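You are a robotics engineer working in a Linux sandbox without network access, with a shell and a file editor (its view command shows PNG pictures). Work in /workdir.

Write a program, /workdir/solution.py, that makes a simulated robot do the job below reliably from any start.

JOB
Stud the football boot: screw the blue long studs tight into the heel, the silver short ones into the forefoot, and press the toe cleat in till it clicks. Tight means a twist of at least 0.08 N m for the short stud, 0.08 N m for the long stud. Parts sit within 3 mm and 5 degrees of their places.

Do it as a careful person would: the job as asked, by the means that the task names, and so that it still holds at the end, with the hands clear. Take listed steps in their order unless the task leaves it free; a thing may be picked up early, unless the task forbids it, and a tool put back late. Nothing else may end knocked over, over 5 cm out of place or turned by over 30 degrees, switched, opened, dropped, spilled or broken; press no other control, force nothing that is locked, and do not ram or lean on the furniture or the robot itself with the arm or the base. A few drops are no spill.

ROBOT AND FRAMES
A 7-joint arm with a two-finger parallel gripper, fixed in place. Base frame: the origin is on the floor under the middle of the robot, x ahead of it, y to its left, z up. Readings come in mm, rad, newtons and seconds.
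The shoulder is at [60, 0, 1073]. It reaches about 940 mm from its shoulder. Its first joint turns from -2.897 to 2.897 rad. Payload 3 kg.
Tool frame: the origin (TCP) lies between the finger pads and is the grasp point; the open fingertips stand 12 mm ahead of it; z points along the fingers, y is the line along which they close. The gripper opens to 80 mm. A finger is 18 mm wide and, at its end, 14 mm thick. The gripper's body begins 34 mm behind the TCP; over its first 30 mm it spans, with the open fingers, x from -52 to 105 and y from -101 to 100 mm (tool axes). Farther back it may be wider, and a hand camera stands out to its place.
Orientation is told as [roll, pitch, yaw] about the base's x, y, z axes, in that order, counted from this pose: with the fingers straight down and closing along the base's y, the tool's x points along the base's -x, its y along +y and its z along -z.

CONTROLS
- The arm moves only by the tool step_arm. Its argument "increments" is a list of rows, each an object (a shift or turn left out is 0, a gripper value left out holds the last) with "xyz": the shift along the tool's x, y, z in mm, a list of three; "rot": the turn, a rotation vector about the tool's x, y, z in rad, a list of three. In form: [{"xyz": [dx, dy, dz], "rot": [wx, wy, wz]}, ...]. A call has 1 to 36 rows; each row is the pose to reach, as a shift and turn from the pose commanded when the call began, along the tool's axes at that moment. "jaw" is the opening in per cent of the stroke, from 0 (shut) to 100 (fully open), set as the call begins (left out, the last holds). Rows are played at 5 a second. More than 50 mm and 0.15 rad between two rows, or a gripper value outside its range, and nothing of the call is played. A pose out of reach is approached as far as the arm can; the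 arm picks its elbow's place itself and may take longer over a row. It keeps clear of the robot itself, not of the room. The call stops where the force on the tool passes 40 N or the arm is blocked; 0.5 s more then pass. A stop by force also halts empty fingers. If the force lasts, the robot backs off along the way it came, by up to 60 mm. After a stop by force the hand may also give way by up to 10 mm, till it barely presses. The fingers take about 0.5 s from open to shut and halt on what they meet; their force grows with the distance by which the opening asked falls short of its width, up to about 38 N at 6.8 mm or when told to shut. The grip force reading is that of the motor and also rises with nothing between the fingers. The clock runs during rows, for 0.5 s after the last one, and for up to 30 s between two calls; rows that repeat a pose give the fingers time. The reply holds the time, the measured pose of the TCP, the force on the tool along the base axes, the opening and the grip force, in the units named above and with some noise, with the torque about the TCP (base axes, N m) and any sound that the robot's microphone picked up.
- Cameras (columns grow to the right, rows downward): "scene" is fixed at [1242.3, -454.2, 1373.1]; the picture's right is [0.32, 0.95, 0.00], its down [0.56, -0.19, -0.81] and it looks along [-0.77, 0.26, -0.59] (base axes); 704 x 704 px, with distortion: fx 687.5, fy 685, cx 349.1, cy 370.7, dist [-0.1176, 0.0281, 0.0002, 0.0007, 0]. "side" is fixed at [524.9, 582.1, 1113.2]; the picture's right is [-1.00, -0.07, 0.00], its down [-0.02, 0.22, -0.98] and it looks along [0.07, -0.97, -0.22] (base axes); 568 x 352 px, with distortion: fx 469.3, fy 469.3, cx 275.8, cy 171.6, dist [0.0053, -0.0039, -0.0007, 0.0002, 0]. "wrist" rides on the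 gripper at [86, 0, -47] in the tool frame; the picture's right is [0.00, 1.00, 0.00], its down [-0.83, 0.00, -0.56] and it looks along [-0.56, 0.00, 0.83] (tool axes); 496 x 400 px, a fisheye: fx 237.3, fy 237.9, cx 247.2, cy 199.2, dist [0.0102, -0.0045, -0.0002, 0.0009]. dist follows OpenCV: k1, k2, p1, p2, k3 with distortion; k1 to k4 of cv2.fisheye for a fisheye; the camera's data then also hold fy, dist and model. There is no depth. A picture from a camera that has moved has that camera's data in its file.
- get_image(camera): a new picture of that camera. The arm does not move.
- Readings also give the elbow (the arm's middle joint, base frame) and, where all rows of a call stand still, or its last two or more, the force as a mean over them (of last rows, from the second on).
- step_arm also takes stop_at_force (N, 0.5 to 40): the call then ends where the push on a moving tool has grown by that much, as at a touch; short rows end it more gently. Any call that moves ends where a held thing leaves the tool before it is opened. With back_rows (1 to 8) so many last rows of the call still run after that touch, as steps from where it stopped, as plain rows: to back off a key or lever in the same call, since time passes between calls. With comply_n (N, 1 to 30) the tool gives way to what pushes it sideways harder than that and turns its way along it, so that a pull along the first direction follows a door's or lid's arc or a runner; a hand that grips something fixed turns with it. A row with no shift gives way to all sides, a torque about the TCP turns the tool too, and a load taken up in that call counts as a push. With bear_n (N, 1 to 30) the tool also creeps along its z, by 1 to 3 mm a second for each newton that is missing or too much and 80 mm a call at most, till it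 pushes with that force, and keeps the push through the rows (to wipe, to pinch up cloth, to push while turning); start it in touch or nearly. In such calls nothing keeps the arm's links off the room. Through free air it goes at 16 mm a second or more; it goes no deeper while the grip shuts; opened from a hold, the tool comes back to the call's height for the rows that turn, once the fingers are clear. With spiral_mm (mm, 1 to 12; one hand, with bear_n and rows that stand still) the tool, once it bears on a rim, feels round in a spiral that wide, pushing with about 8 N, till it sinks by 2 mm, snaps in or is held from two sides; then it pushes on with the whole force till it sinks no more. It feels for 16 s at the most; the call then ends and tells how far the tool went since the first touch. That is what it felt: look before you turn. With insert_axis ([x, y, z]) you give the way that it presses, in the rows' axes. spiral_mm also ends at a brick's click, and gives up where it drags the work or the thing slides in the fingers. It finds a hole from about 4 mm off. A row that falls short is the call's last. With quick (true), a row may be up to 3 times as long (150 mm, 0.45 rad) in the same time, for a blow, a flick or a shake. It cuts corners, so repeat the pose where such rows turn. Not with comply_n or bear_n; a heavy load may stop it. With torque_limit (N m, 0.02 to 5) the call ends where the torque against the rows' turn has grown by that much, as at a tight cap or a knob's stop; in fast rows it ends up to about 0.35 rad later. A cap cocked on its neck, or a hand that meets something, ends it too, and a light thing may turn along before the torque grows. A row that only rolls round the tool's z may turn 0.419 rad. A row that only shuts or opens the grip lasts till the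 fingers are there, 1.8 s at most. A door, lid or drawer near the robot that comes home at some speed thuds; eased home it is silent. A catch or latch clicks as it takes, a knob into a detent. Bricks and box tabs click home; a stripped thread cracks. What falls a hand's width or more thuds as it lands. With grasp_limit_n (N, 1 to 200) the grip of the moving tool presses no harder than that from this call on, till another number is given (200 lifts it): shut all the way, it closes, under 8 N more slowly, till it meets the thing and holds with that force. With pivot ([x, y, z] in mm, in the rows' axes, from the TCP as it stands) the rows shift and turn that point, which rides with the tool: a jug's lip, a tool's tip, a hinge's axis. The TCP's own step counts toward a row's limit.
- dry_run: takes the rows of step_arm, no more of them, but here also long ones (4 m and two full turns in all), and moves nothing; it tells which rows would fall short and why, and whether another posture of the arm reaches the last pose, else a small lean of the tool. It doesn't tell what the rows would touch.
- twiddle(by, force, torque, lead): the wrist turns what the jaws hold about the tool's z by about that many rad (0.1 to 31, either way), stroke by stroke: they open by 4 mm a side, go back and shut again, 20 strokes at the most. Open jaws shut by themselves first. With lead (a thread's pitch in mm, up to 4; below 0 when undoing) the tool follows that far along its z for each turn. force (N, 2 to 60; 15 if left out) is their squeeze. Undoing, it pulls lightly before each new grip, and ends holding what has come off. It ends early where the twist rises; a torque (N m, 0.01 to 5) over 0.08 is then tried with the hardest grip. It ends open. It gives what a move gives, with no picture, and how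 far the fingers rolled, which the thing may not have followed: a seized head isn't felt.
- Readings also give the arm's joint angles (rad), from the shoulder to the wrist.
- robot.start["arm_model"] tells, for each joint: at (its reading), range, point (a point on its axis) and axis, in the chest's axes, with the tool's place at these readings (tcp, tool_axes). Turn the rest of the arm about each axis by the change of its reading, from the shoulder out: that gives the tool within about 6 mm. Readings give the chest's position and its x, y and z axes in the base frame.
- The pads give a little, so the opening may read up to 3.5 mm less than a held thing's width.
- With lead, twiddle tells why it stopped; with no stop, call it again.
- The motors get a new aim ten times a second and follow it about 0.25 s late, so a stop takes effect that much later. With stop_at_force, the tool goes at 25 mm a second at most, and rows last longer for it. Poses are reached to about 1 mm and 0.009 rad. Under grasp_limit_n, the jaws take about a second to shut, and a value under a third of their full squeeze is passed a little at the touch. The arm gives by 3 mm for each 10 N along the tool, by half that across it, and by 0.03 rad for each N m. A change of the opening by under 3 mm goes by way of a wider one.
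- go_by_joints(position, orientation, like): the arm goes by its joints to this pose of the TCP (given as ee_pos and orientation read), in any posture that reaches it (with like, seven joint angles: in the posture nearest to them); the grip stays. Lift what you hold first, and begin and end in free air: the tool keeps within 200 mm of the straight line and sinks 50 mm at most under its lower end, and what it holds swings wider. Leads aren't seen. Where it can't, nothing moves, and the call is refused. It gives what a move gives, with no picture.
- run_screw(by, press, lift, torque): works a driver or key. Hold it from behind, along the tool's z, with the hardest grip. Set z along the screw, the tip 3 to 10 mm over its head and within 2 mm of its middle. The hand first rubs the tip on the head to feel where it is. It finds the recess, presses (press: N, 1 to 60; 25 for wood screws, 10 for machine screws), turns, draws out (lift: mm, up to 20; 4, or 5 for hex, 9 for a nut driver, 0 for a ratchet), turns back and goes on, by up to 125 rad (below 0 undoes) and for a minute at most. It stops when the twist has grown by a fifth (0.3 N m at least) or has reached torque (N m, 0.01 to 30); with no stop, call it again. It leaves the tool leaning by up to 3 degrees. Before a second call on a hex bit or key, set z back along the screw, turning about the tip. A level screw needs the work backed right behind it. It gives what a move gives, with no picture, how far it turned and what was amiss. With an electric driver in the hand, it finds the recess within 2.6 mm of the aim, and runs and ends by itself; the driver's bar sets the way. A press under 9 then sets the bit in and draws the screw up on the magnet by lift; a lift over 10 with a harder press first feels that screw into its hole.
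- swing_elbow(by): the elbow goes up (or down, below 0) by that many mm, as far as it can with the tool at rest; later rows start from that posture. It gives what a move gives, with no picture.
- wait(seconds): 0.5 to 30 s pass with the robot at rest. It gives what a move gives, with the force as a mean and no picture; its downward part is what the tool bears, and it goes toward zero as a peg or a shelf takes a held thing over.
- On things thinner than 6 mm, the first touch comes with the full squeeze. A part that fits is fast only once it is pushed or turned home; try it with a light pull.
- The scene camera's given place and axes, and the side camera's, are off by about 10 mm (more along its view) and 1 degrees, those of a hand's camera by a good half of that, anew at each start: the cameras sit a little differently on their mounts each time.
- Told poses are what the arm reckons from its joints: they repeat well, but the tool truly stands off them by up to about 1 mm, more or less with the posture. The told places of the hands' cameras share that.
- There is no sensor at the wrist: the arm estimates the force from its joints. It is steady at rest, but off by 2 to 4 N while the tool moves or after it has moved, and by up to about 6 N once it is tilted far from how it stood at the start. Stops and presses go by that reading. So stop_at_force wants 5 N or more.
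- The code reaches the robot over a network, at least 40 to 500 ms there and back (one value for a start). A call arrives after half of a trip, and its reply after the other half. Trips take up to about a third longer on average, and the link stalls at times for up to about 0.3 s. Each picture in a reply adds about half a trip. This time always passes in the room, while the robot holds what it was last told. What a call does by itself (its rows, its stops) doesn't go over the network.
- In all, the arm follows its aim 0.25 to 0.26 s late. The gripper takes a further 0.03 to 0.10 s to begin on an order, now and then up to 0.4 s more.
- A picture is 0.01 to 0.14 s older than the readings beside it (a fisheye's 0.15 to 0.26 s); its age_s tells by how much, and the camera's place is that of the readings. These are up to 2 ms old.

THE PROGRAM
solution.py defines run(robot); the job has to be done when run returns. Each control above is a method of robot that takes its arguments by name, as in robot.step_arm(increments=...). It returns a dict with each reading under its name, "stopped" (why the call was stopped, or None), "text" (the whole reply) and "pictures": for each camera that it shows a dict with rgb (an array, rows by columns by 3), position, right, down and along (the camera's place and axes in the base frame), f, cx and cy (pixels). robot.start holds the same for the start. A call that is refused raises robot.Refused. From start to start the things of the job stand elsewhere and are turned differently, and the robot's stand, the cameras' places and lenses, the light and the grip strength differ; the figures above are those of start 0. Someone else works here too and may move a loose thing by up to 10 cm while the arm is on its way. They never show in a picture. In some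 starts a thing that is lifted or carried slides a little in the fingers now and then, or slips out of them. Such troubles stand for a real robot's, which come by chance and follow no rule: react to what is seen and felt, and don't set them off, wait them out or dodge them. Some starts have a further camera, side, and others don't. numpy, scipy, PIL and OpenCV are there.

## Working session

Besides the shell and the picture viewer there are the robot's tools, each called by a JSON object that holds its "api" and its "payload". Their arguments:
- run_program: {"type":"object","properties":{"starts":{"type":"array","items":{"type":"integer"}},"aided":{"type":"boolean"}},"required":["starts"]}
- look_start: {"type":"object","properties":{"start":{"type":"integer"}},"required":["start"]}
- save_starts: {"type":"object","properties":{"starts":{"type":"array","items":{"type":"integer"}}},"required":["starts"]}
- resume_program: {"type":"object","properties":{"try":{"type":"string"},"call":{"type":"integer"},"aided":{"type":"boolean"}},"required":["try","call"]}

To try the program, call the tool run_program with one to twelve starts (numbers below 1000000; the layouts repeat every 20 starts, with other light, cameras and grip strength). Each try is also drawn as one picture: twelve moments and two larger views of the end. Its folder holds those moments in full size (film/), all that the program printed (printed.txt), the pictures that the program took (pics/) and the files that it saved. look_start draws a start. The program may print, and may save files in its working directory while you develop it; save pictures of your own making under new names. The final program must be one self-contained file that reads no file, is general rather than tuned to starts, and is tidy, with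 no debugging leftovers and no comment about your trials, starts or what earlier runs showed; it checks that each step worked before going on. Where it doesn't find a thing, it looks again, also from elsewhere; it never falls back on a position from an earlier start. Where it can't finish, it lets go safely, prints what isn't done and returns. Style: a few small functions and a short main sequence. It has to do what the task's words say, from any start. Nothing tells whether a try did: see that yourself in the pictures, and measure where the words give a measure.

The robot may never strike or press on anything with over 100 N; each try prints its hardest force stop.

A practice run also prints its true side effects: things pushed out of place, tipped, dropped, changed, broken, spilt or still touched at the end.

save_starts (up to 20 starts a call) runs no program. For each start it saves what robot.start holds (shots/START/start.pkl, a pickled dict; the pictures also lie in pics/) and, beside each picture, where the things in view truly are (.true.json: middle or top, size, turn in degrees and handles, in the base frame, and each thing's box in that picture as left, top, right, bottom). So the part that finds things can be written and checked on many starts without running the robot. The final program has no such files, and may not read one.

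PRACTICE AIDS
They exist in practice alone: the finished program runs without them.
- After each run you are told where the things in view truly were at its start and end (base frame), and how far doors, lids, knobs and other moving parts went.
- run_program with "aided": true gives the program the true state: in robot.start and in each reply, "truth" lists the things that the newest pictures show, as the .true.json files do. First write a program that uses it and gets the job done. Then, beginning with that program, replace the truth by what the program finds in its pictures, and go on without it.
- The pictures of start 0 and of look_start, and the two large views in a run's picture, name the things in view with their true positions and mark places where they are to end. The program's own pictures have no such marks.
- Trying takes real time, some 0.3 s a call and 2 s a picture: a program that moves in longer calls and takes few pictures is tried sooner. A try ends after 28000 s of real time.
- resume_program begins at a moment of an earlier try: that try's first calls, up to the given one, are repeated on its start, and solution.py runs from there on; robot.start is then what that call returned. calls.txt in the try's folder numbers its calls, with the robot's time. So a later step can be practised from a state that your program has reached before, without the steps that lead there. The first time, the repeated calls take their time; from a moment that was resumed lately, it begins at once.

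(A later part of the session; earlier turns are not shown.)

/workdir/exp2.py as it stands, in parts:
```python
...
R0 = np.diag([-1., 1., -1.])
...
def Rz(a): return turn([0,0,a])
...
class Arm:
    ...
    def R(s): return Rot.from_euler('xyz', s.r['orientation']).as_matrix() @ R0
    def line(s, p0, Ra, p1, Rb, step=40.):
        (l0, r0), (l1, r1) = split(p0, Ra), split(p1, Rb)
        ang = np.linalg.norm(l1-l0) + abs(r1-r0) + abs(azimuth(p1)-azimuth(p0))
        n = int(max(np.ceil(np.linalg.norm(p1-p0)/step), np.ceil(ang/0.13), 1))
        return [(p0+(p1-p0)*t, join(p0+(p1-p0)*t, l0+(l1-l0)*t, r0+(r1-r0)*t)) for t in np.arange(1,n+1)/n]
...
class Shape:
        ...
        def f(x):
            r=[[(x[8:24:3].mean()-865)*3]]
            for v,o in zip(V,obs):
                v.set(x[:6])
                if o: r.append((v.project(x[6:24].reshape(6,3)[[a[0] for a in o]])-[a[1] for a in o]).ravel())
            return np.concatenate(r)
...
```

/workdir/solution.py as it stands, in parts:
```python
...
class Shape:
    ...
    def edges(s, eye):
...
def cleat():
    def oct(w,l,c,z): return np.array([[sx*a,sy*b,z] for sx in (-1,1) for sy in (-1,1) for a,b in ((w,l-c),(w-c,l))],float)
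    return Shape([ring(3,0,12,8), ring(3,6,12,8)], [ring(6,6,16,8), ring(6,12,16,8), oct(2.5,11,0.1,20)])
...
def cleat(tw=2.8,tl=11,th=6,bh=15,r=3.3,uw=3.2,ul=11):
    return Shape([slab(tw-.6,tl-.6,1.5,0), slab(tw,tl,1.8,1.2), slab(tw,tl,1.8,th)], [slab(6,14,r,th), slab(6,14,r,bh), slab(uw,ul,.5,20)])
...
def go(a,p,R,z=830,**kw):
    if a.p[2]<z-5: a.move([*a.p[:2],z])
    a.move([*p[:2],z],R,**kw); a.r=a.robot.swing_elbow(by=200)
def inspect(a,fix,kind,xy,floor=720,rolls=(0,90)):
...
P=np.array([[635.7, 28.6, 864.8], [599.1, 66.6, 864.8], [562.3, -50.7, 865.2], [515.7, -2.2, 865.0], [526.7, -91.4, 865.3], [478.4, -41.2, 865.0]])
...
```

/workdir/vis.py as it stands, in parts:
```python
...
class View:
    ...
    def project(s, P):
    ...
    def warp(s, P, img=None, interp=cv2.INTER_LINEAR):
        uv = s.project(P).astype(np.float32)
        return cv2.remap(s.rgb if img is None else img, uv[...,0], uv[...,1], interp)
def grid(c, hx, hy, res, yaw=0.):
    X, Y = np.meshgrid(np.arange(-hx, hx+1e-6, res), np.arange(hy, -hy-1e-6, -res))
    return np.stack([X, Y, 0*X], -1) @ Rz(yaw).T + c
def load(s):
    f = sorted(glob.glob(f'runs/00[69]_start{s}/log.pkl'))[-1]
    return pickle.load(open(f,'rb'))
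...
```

View /workdir/v/a.png

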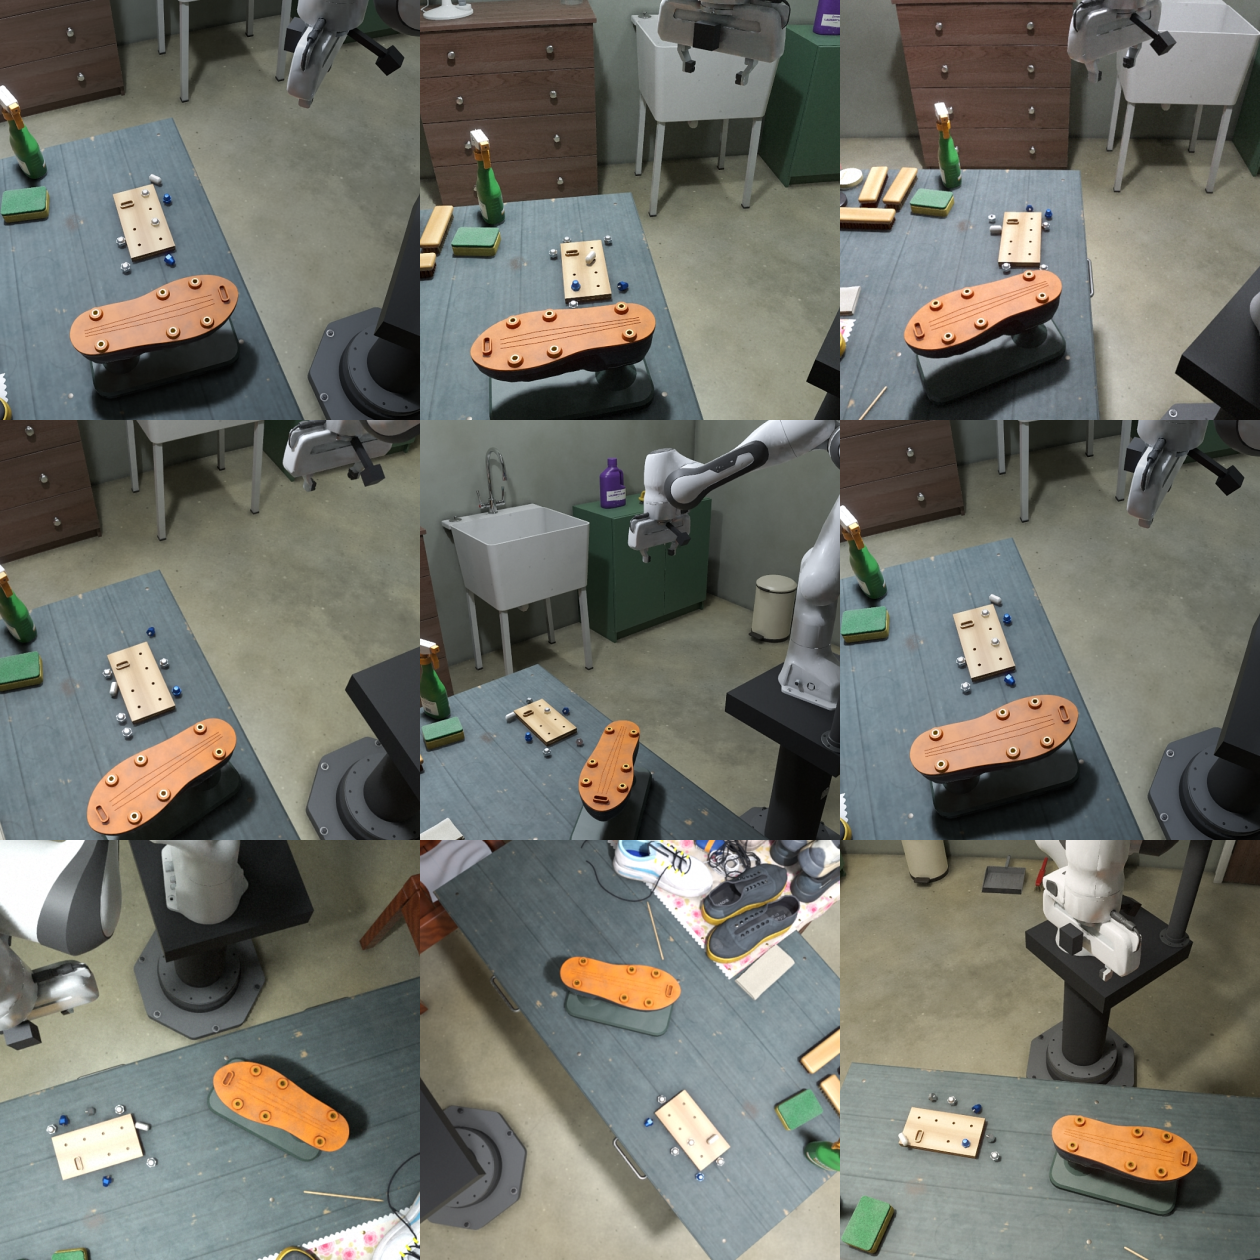

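```bash
cd /workdir && cat > c2.py <<'E'
from vis import *
import json,time
def T(s): return json.load(open(f'shots/{s}/pics/000_scene.true.json'))['things']
def find_patch(view, z, length, width, weights, avoid=None):
    G=grid(np.array([400.,0,z]),600,900,5.)
    img=view.warp(G).astype(np.float32); f=img@np.float32(weights)
    seen=(img.sum(2)>0)&(np.hypot(G[...,0]-60,G[...,1])<900)
    f[img.sum(2)==0]=np.median(f[seen])
    if avoid is not None: seen&=np.linalg.norm(G[...,:2]-avoid[:2],axis=2)>190
    K=grid(np.zeros(3),160,160,5.); out=[]
    for yaw in np.radians(np.arange(0,180,6)):
        u,v=np.abs(K@Rz(yaw))[...,:2].transpose(2,0,1); d=np.maximum(u-length/2,v-width/2)
        inner,outer=(d<-4)*1.,((d>8)&(d<30))*1.
        mean=lambda x,k: cv2.filter2D(x,-1,k/k.sum())
        a,b=mean(f,inner),mean(f,outer)
        spread=np.sqrt(np.maximum(mean(f*f,inner)-a*a+mean(f*f,outer)-b*b,0))
        out.append(seen*(a-b)/(spread+15))
    out=np.array(out); k,i,j=np.unravel_index(out.argmax(),out.shape)
    S=out.max(0); S2=S*(np.linalg.norm(G-G[i,j],axis=2)>110)
    return G[i,j],np.radians(6*k),S[i,j],S2.max()
r=[]
for s in range(60):
    S=pickle.load(open(f'shots/{s}/start.pkl','rb')); v=View(S['pictures']['scene']); t=T(s); t0=time.time()
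    c,yaw,a,b=find_patch(v,858,250,85,[1,0,-1]); e=np.linalg.norm(c[:2]-t[0]['centre'][:2]); ey=(np.degrees(yaw)-t[0]['yaw']+90)%180-90
    c2,y2,a2,b2=find_patch(v,736,170,90,[1,.3,-.6],c); m=np.mean([x['centre'][:2] for x in t[1:8]],0)
    r.append([s,e,ey,a,b/a,np.linalg.norm(c2[:2]-m),a2,b2/a2,time.time()-t0])
r=np.array(r); np.set_printoptions(suppress=True,linewidth=150); print(r.min(0).round(2),np.median(r,0).round(2),r.max(0).round(2),sep='\n'); print(r[(r[:,4]>.6)|(r[:,7]>.6)].round(2))
E
python3 c2.py
```

```text
[ 0.    4.   -3.    1.93  0.22  3.29  1.55  0.25  1.01]
[29.5  15.62  1.    3.13  0.28 21.97  2.67  0.45  1.08]
[59.   63.64  7.    3.93  0.44 76.79  3.42  0.74  1.25]
[[ 7.   20.22  2.    2.34  0.44 57.81  1.55  0.67  1.11]
 [27.   15.62  2.    3.46  0.24 30.17  2.13  0.74  1.05]
 [34.   11.4   1.    3.51  0.24 18.07  2.16  0.72  1.03]
 [49.   63.64  3.    2.25  0.37 76.79  2.01  0.66  1.07]
 [54.   19.1   1.    2.75  0.29 34.75  1.9   0.68  1.12]]
```

```bash
cd /workdir
python3 - <<'E'
from vis import *
ims=[]
def box(lo,hi): 
    import itertools
    C=np.array(list(itertools.product(*zip(lo,hi))),float)
    return [(a,b) for i,a in enumerate(C) for b in C[:i] if (a!=b).sum()==1]
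for s,cam in ((0,'side'),(0,'scene'),(49,'scene'),(8,'scene'),(1,'side'),(3,'side'),(12,'scene'),(13,'scene')):
    S=pickle.load(open(f'shots/{s}/start.pkl','rb'))
    if cam not in S['pictures']: continue
    v=View(S['pictures'][cam]); p=np.array(S['ee_pos']); R=Rot.from_euler('xyz',S['orientation']).as_matrix()@R0
    c=v.project(p+[0,0,90]); n=int(380*v.pic['f']/np.linalg.norm(v.c-p-[0,0,90]))
    im=cv2.resize(cv2.getRectSubPix(v.rgb.copy(),(n,n),tuple(map(float,c))),(400,400),interpolation=cv2.INTER_CUBIC)[:,:,::-1].copy()
    for lo,hi in (((-32,-101,-126),(32,101,-34)),((32,-25,-85),(105,25,-34))):
        for a,b in box(lo,hi):
            u=(v.project(np.array([a,b])@R.T+p)-c)*400/n+200
            cv2.line(im,tuple(u[0].astype(int)),tuple(u[1].astype(int)),(0,255,255),1)
    ims.append(im)
cv2.imwrite('v/a.png',np.vstack([np.hstack(ims[:3]),np.hstack(ims[3:6])]))
E
```

```text
(no output)
```

View /workdir/v/a.png

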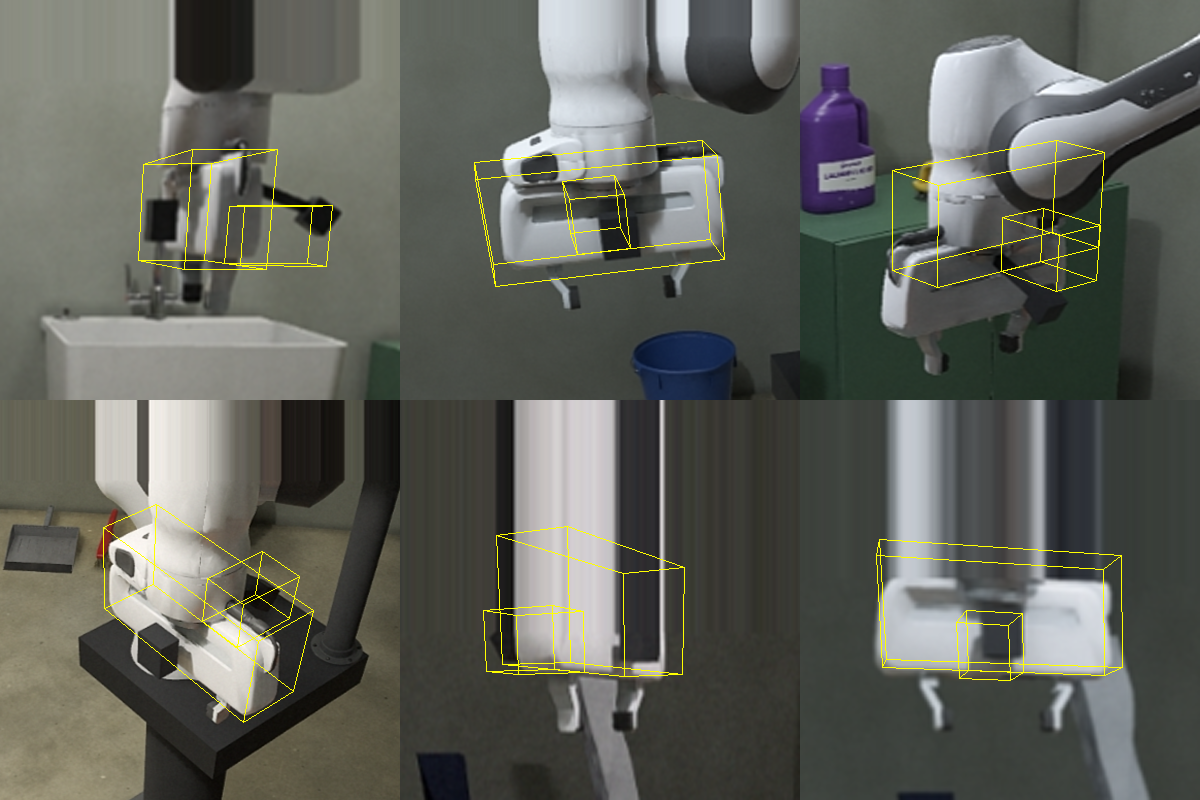

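```bash
mkdir -p /workdir/src && cd /workdir/src
cat > a_base.py <<'E'
"""Stud a football boot: long studs into the heel, short ones into the forefoot, then the toe cleat.

Lengths are in mm and angles in rad, in the robot's base frame unless a comment says otherwise.
"""
from collections import namedtuple
from itertools import product

import cv2
import numpy as np
from scipy.optimize import least_squares
from scipy.spatial import ConvexHull
from scipy.spatial.transform import Rotation

rad = np.radians
UP = np.array([0., 0., 1.])
SHOULDER = np.array([60., 0., 1073.])
TABLE = 720.
BLOCK_TOP = TABLE + 16
SOLE = TABLE + 145
# The four forefoot sockets follow the two of the heel; the toe slot is last. The boot's x points to its toe.
SEATS = np.array([[-89.4, 26.5, 0], [-89.4, -26.5, 0], [18.7, 32.6, 0], [18.7, -34.8, 0],
                  [72.7, 37.2, 0], [72.7, -32.5, 0], [109.2, 5.2, 0]])
STEPS = ['long stud'] * 2 + ['short stud'] * 4 + ['toe cleat']
HOLES = np.array(list(product((-60, -20, 20, 60), (-22, 22), [0])), float)


class Trouble(Exception):
    """A step did not go as planned."""


# ---------------------------------------------------------------- geometry

class Pose(namedtuple('Pose', 'p R')):
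    """A place and a rotation matrix."""

    def world(self, points):
        return np.asarray(points) @ self.R.T + self.p

    def local(self, points):
        return (np.asarray(points) - self.p) @ self.R

    def shifted(self, by):
        return Pose(self.p + by, self.R)


def unit(v):
    return v / np.linalg.norm(v)


def turn(vector):
    return Rotation.from_rotvec(vector).as_matrix()


def wrap(angle, about=0., period=2 * np.pi):
    return about + (angle - about + period / 2) % period - period / 2


def bearing(v):
    return np.arctan2(v[1], v[0])


def azimuth(p):
    return bearing(p[:2] - SHOULDER[:2])


def gap(a, b):
    """Horizontal distance."""
    return np.linalg.norm(a[..., :2] - b[..., :2], axis=-1)


def level(p, z):
    return np.array([p[0], p[1], z])


def grid(half_x, half_y, step):
    x, y = np.meshgrid(np.arange(-half_x, half_x + 1e-6, step), np.arange(-half_y, half_y + 1e-6, step))
    return np.dstack([x, y, 0 * x])


def tool(heading, pitch=0., side=0.):
    """Fingers down, the camera towards heading; a positive pitch lifts the camera's side."""
    return Rotation.from_euler('ZYX', [heading, -pitch, side + np.pi]).as_matrix()


def tool_angles(R):
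    return np.array([bearing(R[:, 0]), np.arcsin(R[2, 0]), np.arctan2(-R[2, 1], -R[2, 2])])


def posture(pose):
    """Wrist, its hinge's axis, elbow and whether the joints allow it, with the elbow at its highest."""
    z = pose.R[:, 2]
    flange = pose.p - 207 * z
    out = unit(np.cross(np.cross(z, flange - SHOULDER), z))
    for _ in range(8):
        wrist = flange - 88 * out
        span = np.linalg.norm(wrist - SHOULDER)
        along = (wrist - SHOULDER) / span
        lift = unit(UP - along[2] * along)
        bend = np.arccos(min((393 ** 2 + span ** 2 - 327 ** 2) / (2 * 393 * span), 1))
        forearm = along * np.cos(bend + .21) - lift * np.sin(bend + .21)
        ahead = unit(forearm - (forearm @ z) * z)
        out = unit(out + ahead * np.sign(ahead @ out))
    elbow = wrist - 393 * (along * np.cos(bend) - lift * np.sin(bend))
    hinge = np.arctan2(forearm @ out, forearm @ z)
    roll = wrap(azimuth(pose.p) + np.pi - bearing(pose.R[:, 0]), -.78)
    return wrist, np.cross(out, z), elbow, 400 < span < 710 and hinge > -.45 and -3.5 < roll < 1.9


def within_reach(pose):
    """The pose, drawn in towards the robot as far as need be."""
    while np.linalg.norm(posture(pose)[0] - SHOULDER) > 700:
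        pose = pose.shifted(-5 * unit(level(pose.p - SHOULDER, 0)))
    return pose


# ---------------------------------------------------------------- the arm

class View:
    """A picture and its camera; mount corrects the told camera pose (shift and turn in its own axes)."""

    def __init__(self, picture, mount=np.zeros(6)):
        self.picture, self.rgb = picture, picture['rgb']
        axes = Rotation.from_matrix(np.array([picture['right'], picture['down'], picture['along']]).T)
        self.told = Pose(np.array(picture['position'], float), axes.as_matrix())
        self.correct(mount)

    def correct(self, mount):
        self.camera = Pose(self.told.world(mount[:3]), self.told.R @ turn(mount[3:]))

    def project(self, points):
        pic, k, q = self.picture, self.picture['dist'], self.camera.local(points)
        r = np.hypot(q[..., 0], q[..., 1]) + 1e-9
        if pic['model'] == 'fisheye':
            t = np.arctan2(r, q[..., 2])
            scale = t * np.polyval([*k[3::-1], 1], t * t) / r
        else:
            depth = np.maximum(q[..., 2], 1)
            scale = np.polyval([k[1], k[0], 1], np.minimum((r / depth) ** 2, 1.5)) / depth
        return q[..., :2] * scale[..., None] * [pic['f'], pic['fy']] + [pic['cx'], pic['cy']]

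    def sees(self, points):
        """Which points are in the picture and not behind the hand."""
        u, v = np.moveaxis(self.project(points), -1, 0)
        height, width = self.rgb.shape[:2]
        inside = (u > 3) & (u < width - 4) & (v > 3) & (v < height - 4)
        if self.picture['model'] != 'fisheye':
            return inside
        u, v = u - self.picture['cx'], v - self.picture['cy']
        return inside & (np.hypot(u, v) < 250) & ((v < 50) | (abs(u) < 55) & (v < 135))

    def warp(self, points, image=None):
        return cv2.remap(self.rgb if image is None else image, self.project(points).astype(np.float32),
                         None, cv2.INTER_CUBIC, borderMode=cv2.BORDER_REPLICATE)


class Arm:
    def __init__(self, robot):
        self.robot, self.state, self.mount = robot, robot.start, np.zeros(6)

    @property
    def pose(self):
        R = Rotation.from_euler('xyz', self.state['orientation']).as_matrix() @ np.diag([-1, 1, -1])
        return Pose(np.array(self.state['ee_pos'], float), R)

    @property
    def width(self):
        return self.state['gripper_width']

    def call(self, control, **args):
        self.state = getattr(self.robot, control)(**args)
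        return self.state

    def look(self, camera='wrist'):
        picture = self.robot.get_image(camera=camera)['pictures'][camera]
        return View(picture, self.mount) if camera == 'wrist' else View(picture)

    def path(self, start, goal, step=40.):
        """Poses on an arc about the robot, turning the way that the last joint allows."""
        ends = []
        for pose, about in ((start, np.pi - self.state['joint angles'][6]), (goal, rad(225))):
            heading, pitch, side = tool_angles(pose.R)
            way = azimuth(pose.p)
            ends.append(np.array([gap(pose.p, SHOULDER), way, pose.p[2], wrap(heading - way, about), pitch, side]))
        change = ends[1] - ends[0]
        count = int(max(np.linalg.norm(goal.p - start.p) / step, abs(change[[1, 3, 4, 5]]).sum() / .13)) + 1
        return [Pose(np.array([SHOULDER[0] + r * np.cos(a), r * np.sin(a), z]), tool(a + h, pitch, side))
                for r, a, z, h, pitch, side in np.linspace(*ends, count + 1)[1:]]

    def follow(self, poses, **args):
        """Plays the poses; tells whether the call was stopped."""
        for first in range(0, len(poses), 22):
            now = self.pose
            rows = [dict(xyz=list(now.local(p)), rot=list(Rotation.from_matrix(now.R.T @ R).as_rotvec()))
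                    for p, R in poses[first:first + 22]]
            if self.call('step_arm', increments=rows, **args)['stopped']:
                return True
        return False

    def miss(self, goal):
        turned = Rotation.from_matrix(goal.R.T @ self.pose.R).magnitude()
        return max(np.linalg.norm(goal.p - self.pose.p), 80 * turned)

    def move(self, goal, **args):
        if self.follow(self.path(self.pose, goal), **args) or self.miss(goal) > 12:
            raise Trouble('the arm did not get where it was sent')

    def settle(self, goal):
        for _ in range(3):
            self.move(goal)
            if self.miss(goal) < .5:
                break

    def rise(self, by, **args):
        self.move(self.pose.shifted(by * UP), **args)

    def touch(self, goal, step=1.):
        """Goes towards the goal till the hand meets something; tells whether it did."""
        return self.follow(self.path(self.pose, goal, step), stop_at_force=5)

    def jaws(self, opening):
        self.call('step_arm', increments=[{}], jaw=opening / .8)
E
cat > b_find.py <<'E'


# ---------------------------------------------------------------- finding the boot and the block

SOCKET = [(0, 0, r, r, r) for r in (3.7, 5.3)]
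SLOT = [(0, 0, 3.8, 11.75, 2.8), (0, 0, 6, 14, 5)]
BLOCK = [(0, 0, 85, 45, 0)] + [(x, y, 3.25, 3.25, 3.25) for x, y, _ in HOLES]


def edge_field(image, blur, spread, noise):
    """Edge strength, evened out for contrast, times the cosine and sine of twice its normal's angle."""
    light = cv2.GaussianBlur(np.log(image.astype(np.float32) + 20), (0, 0), blur)
    gx, gy = cv2.Sobel(light, -1, 1, 0) / 8, cv2.Sobel(light, -1, 0, 1) / 8
    xx, yy, xy = (gx * gx).mean(2), (gy * gy).mean(2), (gx * gy).mean(2)
    return np.dstack([xx - yy, 2 * xy]) / (cv2.GaussianBlur(xx + yy, (0, 0), spread) + noise ** 2)[..., None]


def plane_edges(view, points, step):
    return edge_field(view.warp(points), .5 / step, 1.5 / step, .015 * step) * view.sees(points)[..., None]


def outline_fit(edges, outline, step, angle=0.):
    """How well rounded rectangles (x, y, half sizes, radius) fit the edges, at each point of a plane."""
    size = np.ceil(max(half for _, _, *halves in outline for half in halves)) + 4
    points, kernel = (grid(size, size, step) @ turn(angle * UP))[..., :2], 0
    for x, y, half_x, half_y, radius in outline:
        q = abs(points - [x, y]) - [half_x - radius, half_y - radius]
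        distance = np.linalg.norm(np.maximum(q, 0), axis=2) + np.minimum(q.max(2), 0) - radius
        kernel = kernel + np.exp(-(distance / step / .9) ** 2 + 2j * np.arctan2(*np.gradient(distance)))
    kernel /= abs(kernel).sum()
    return cv2.filter2D(edges[..., 0], -1, kernel.real) + cv2.filter2D(edges[..., 1], -1, kernel.imag)


def summit(score, points, near, radius):
    """The best scoring point within a radius, between the pixels, and its score."""
    allowed = np.where(gap(points, near) < radius, score, -9)[1:-1, 1:-1]
    i, j = np.add(np.unravel_index(allowed.argmax(), allowed.shape), 1)
    di, dj = (np.clip((a - c) / min(2 * (a + c) - 4 * b, -1e-6), -1, 1)
              for a, b, c in (score[i - 1:i + 2, j], score[i, j - 1:j + 2]))
    p = points[i, j]
    return p + di * (points[i + 1, j] - p) + dj * (points[i, j + 1] - p), score[i, j]


def find_patch(view, z, size, colour, away=None):
    """The oblong within reach that stands out most in a colour, and how clearly it does."""
    points = grid(550, 900, 5) + [350, 0, z]
    seen = view.sees(points)
    value = view.warp(points) @ np.float32(colour)
    value[~seen] = np.median(value[seen])
    seen &= (gap(points, SHOULDER) < 900) & (away is None or gap(points, away) > 190)
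    found = []
    for angle in rad(np.arange(0, 180, 6)):
        beyond = (abs(grid(160, 160, 5) @ turn(angle * UP))[..., :2] - np.divide(size, 2)).max(2)
        (inner, inner2), (outer, outer2) = ([cv2.filter2D(value ** n, -1, zone / zone.sum()) for n in (1, 2)]
                                            for zone in (beyond < -4, abs(beyond - 19) < 11))
        score = seen * (inner - outer) / (np.sqrt(abs(inner2 - inner ** 2 + outer2 - outer ** 2)) + 15)
        found.append((Pose(points.reshape(-1, 3)[score.argmax()], turn(angle * UP)), score.max()))
    return max(found, key=lambda f: f[1])


def over(point, roll, ahead, z):
    """A hand pose for looking at a point that lies ahead of the fingers on the camera's side."""
    R = tool(azimuth(point) + np.pi + rad(roll))
    return within_reach(Pose(level(point - ahead * R[:, 0], z), R))


def search_patch(arm, z, size, colour, away=None):
    """Finds an oblong from above: where the scene camera shows it, else anywhere round the robot."""
    guess, _ = find_patch(arm.look('scene'), z, size, colour, away)
    for place in [guess.p] + [SHOULDER + turn(a * UP) @ [650, 0, 0] for a in (0, .8, 1.6, -.8, -1.6)]:
        arm.move(over(place, 0, -30, TABLE + 340), jaw=100)
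        arm.call('swing_elbow', by=200)
        pose, score = find_patch(arm.look(), z, size, colour, away)
        if score > 1.3:
            return pose
    raise Trouble('the boot or the stud block is not to be seen')


def spot_sockets(view, boot, wide):
    """Where the sockets are in a picture, as (number, pixel, score); wide allows for a raw camera pose."""
    plane = grid(160, 90, .5)
    score = outline_fit(plane_edges(view, boot.world(plane), .5), SOCKET, .5)
    guess = SEATS[:6]
    if wide:
        near, tries = cv2.dilate(score, np.ones((9, 9))), []
        for scale, angle in product(np.arange(.84, 1.19, .03), rad(np.arange(-9, 10, 3))):
            spots = scale * SEATS[:6] @ turn(angle * UP)
            total = sum(near[i - 56:i + 57, j - 56:j + 57] for j, i, _ in np.int32(2 * (spots + [160, 90, 0])))
            tries.append((total.max(), spots + grid(28, 28, .5).reshape(-1, 3)[total.argmax()]))
        guess = max(tries, key=lambda t: t[0])[1]
    peaks = [summit(score, plane, spot, 3.5) for spot in guess]
    return [(k, view.project(boot.world(p)), s) for k, (p, s) in enumerate(peaks) if s > .35]


def adjust(views, boot):
    """Fits the wrist camera's mount and the boot's pose to the sockets seen in several views."""
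    def misfit(x):
        pose = Pose(x[6:9], turn(x[9:12]) @ boot.R)
        errors = [[pose.p[2] - boot.p[2]]]
        for view, spots in zip(views, seen):
            view.correct(x[:6])
            pixels = view.project(pose.world(x[12] * SEATS))
            errors += [pixels[k] - pixel for k, pixel, _ in spots]
        return np.concatenate(errors)

    x = np.r_[np.zeros(6), boot.p, 0, 0, 0, 1]
    for wide in (True, False, False):
        seen = [spot_sockets(view, Pose(x[6:9], turn(x[9:12]) @ boot.R), wide) for view in views]
        x = least_squares(misfit, x, loss='soft_l1', f_scale=.5, x_scale='jac').x
        errors = misfit(x)
    print('#adjust', x.round(3).tolist(), len(errors) // 2, np.median(abs(errors)).round(2))
    if len(errors) < 30 or np.median(abs(errors)) > .6:
        raise Trouble('the sockets are not to be made out')
    return x[:6], Pose(x[6:9], turn(x[9:12]) @ boot.R)


def calibrate(arm):
    """Finds the boot and learns from its sockets how the wrist camera sits."""
    boot = search_patch(arm, SOLE, (250, 85), (1, 0, -1))
    views = []
    for roll, ahead, z in ((-90, 40, 110), (-90, 0, 70), (0, 10, 130), (0, -20, 70),
                           (90, 40, 110), (90, 0, 70), (180, 60, 110), (180, 0, 70)):
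        arm.move(over(boot.p, roll, ahead, SOLE + z))
        views.append(arm.look())
    boot = max(boot, Pose(boot.p, turn(np.pi * UP) @ boot.R),
               key=lambda b: sum(s for view in views[::2] for *_, s in spot_sockets(view, b, True)))
    arm.mount, boot = adjust(views, boot)
    boss = min(boot.world(SEATS[:6]), key=lambda p: gap(p, SHOULDER))
    probe = Pose(boss + 12.5 * UP, tool(azimuth(boss) + rad(270)))
    arm.move(probe.shifted(60 * UP), jaw=0)
    arm.move(probe.shifted(10 * UP))
    if not arm.touch(probe.shifted(-8 * UP)):
        raise Trouble('the sole is not where it was seen')
    boot = boot.shifted((arm.pose.p[2] - probe.p[2]) * UP)
    arm.rise(100, jaw=100)
    arm.mount, boot = adjust(views, boot)
    return boot
E
cat > ../build.sh <<'E'
#!/bin/bash
# usage: build.sh [extra files]; lines with print('#...') are dev-only
cd /workdir; cat src/[a-f]_*.py "$@" > solution.py; cp solution.py lib.py
E
chmod +x ../build.sh; cat > ../x_collect.py <<'E'

import pickle
LOG=[]
_look=Arm.look
def look(self,camera='wrist'):
    r=self.robot.get_image(camera=camera); pic=r['pictures'][camera]
    LOG.append(dict(pic=pic,cam=camera,pose=tuple(self.pose),mount=self.mount,truth=r.get('truth')))
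    return View(pic,self.mount) if camera=='wrist' else View(pic)
Arm.look=look
def run(robot):
    arm=Arm(robot)
    try:
        p,R=arm.pose; arm.move(Pose(SHOULDER+level(550*unit(level(p-SHOULDER,0)),0),R)); arm.call('swing_elbow',by=200)
        boot=calibrate(arm)
        block=search_patch(arm,BLOCK_TOP,(170,90),(1,.3,-.6),boot.p)
        for roll in (-90,0,90,180):
            arm.move(over(block.p,roll,-15,TABLE+245)); arm.look()
        pickle.dump(dict(log=LOG,boot=tuple(boot),block=tuple(block),mount=arm.mount),open('log.pkl','wb'))
    except Trouble as e:
        print('TROUBLE',e,arm.state['text'][-600:]); pickle.dump(dict(log=LOG),open('log.pkl','wb'))
E
cd .. && ./build.sh x_collect.py && python3 -c "
from lib import *
import time
for h,th,r in ((180,0,600),(-55,50,720),(0,35,800),(0,50,850),(-28,45,872),(-40,50,650)):
    t=time.time(); P=Pose(np.array([60+r,0,735.]),tool(rad(h),rad(th))); w,j,e,ok=posture(P); print(h,th,r,w.round(),e.round(),ok,np.linalg.norm(w-SHOULDER).round(), tool_angles(P.R).round(2), time.time()-t)
"
```

```text
180 0 600 [572.  -0. 942.] [ 333.   -0. 1254.] True 528.0 [ 3.14  0.   -0.  ] 0.0008246898651123047
-55 50 720 [656.  61. 912.] [ 368.   32. 1178.] True 620.0 [-0.96  0.87 -0.  ] 0.00035309791564941406
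0 35 800 [669.   0. 854.] [ 383.    0. 1124.] True 647.0 [ 0.    0.61 -0.  ] 0.00030803680419921875
0 50 850 [695.   0. 801.] [ 386.    0. 1043.] True 691.0 [ 0.    0.87 -0.  ] 0.0002853870391845703
-28 45 872 [746.   4. 861.] [ 379.    2. 1003.] False 718.0 [-0.49  0.79 -0.  ] 0.0002655982971191406
-40 50 650 [593.  34. 924.] [ 346.   18. 1230.] True 555.0 [-0.7   0.87 -0.  ] 0.00025534629821777344
```

{"api": "run_program", "payload": {"starts": [69,74], "aided": true}}

```text
start 69: the program ran to its end; ended at 73 s after 38 calls; force stops 0; side effects: none; picture: runs/022_start69/film.png
truly, at the start (base frame, mm): football boot middle [35.0, 710.0, 792.0], turned 129.0 degrees; short stud middle [276.0, 727.0, 729.0], turned -24.0 degrees; short stud middle [496.0, 651.0, 728.0], turned 32.0 degrees; short stud middle [408.0, 645.0, 740.0], turned 0.0 degrees; short stud middle [261.0, 643.0, 729.0], turned 47.0 degrees; long stud middle [353.0, 734.0, 732.0], turned 77.0 degrees; long stud middle [394.0, 597.0, 728.0], turned 34.0 degrees; toe cleat middle [460.0, 728.0, 730.0], turned -175.0 degrees
truly, at the end (base frame, mm): football boot middle [35.0, 710.0, 792.0], turned 129.0 degrees; short stud middle [276.0, 727.0, 729.0], turned -24.0 degrees; short stud middle [496.0, 651.0, 728.0], turned 32.0 degrees; short stud middle [408.0, 645.0, 740.0], turned 0.0 degrees; short stud middle [261.0, 643.0, 729.0], turned 47.0 degrees; long stud middle [353.0, 734.0, 732.0], turned 77.0 degrees; long stud middle [394.0, 597.0, 728.0], turned 34.0 degrees; toe cleat middle [460.0, 728.0, 730.0], turned -175.0 degrees; stud block middle [388.0, 667.0, 731.0], turned 0.0 degrees; shoe cleaner spray trigger middle [581.0, 860.0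, 900.0], turned to -0.0 degrees (shut 0.0, open 20.0); shoe cleaner spray middle [610.0, 870.0, 832.0], turned 20.0 degrees; sponge middle [500.0, 900.0, 736.0]; pale buffing brush middle [560.0, 995.0, 737.0], turned -5.0 degrees; brown dusting brush middle [435.0, 1055.0, 737.0], turned 88.0 degrees
truly, parts that move: shoe cleaner spray trigger turns from 0 (shut) to 20 (open) degrees: -0 at the start, -0 to -0 on the way, -0 at the end
#adjust [-0.365, 1.02, 6.844, -0.007, 0.004, -0.005, 35.079, 709.575, 864.991, -0.003, -0.002, -0.046, 1.002] 44 0.32
#adjust [-0.354, 0.553, 7.552, -0.007, 0.004, -0.005, 35.081, 709.573, 864.14, -0.0, 0.0, -0.0, 1.001] 44 0.31

start 74: the program ran to its end; ended at 75 s after 38 calls; force stops 0; side effects: none; picture: runs/022_start74/film.png
truly, at the start (base frame, mm): football boot middle [602.0, 486.0, 792.0], turned -151.0 degrees; short stud middle [738.0, 219.0, 729.0], turned -90.0 degrees; short stud middle [899.0, 237.0, 728.0], turned 168.0 degrees; short stud middle [682.0, 252.0, 729.0], turned 29.0 degrees; short stud middle [673.0, 351.0, 729.0], turned 149.0 degrees; long stud middle [727.0, 379.0, 732.0], turned 167.0 degrees; long stud middle [765.0, 307.0, 742.0], turned -46.0 degrees; toe cleat middle [767.0, 185.0, 730.0], turned 123.0 degrees
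truly, at the end (base frame, mm): football boot middle [602.0, 486.0, 792.0], turned -151.0 degrees; short stud middle [738.0, 219.0, 729.0], turned -90.0 degrees; short stud middle [899.0, 237.0, 728.0], turned 168.0 degrees; short stud middle [682.0, 252.0, 729.0], turned 29.0 degrees; short stud middle [673.0, 351.0, 729.0], turned 149.0 degrees; long stud middle [727.0, 379.0, 732.0], turned 167.0 degrees; long stud middle [765.0, 307.0, 742.0], turned -46.0 degrees; toe cleat middle [767.0, 185.0, 730.0], turned 123.0 degrees; stud block middle [764.0, 277.0, 731.0], turned -46.0 degrees; shoe cleaner spray trigger middle [1019.0, 268.0, 900.0], turned to -0.0 degrees (shut 0.0, open 20.0); shoe cleaner spray middle [1046.0, 255.0, 832.0], turned -25.0 degrees; sponge middle [990.0, 354.0, 736.0]; pale buffing brush middle [1099.0, 379.0, 737.0], turned -50.0 degrees; brown dusting brush middle [1053.0, 510.0, 737.0], turned 43.0 degrees
truly, parts that move: shoe cleaner spray trigger turns from 0 (shut) to 20 (open) degrees: -0 at the start, -0 to -0 on the way, -0 at the end
#adjust [2.529, 0.056, -2.05, 0.0, 0.001, 0.004, 602.596, 486.535, 865.009, 0.001, -0.0, -0.018, 0.999] 44 0.14
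#adjust [2.529, 0.044, -2.03, 0.0, 0.001, 0.004, 602.596, 486.535, 864.986, 0.0, 0.0, -0.0, 0.999] 44 0.14
```

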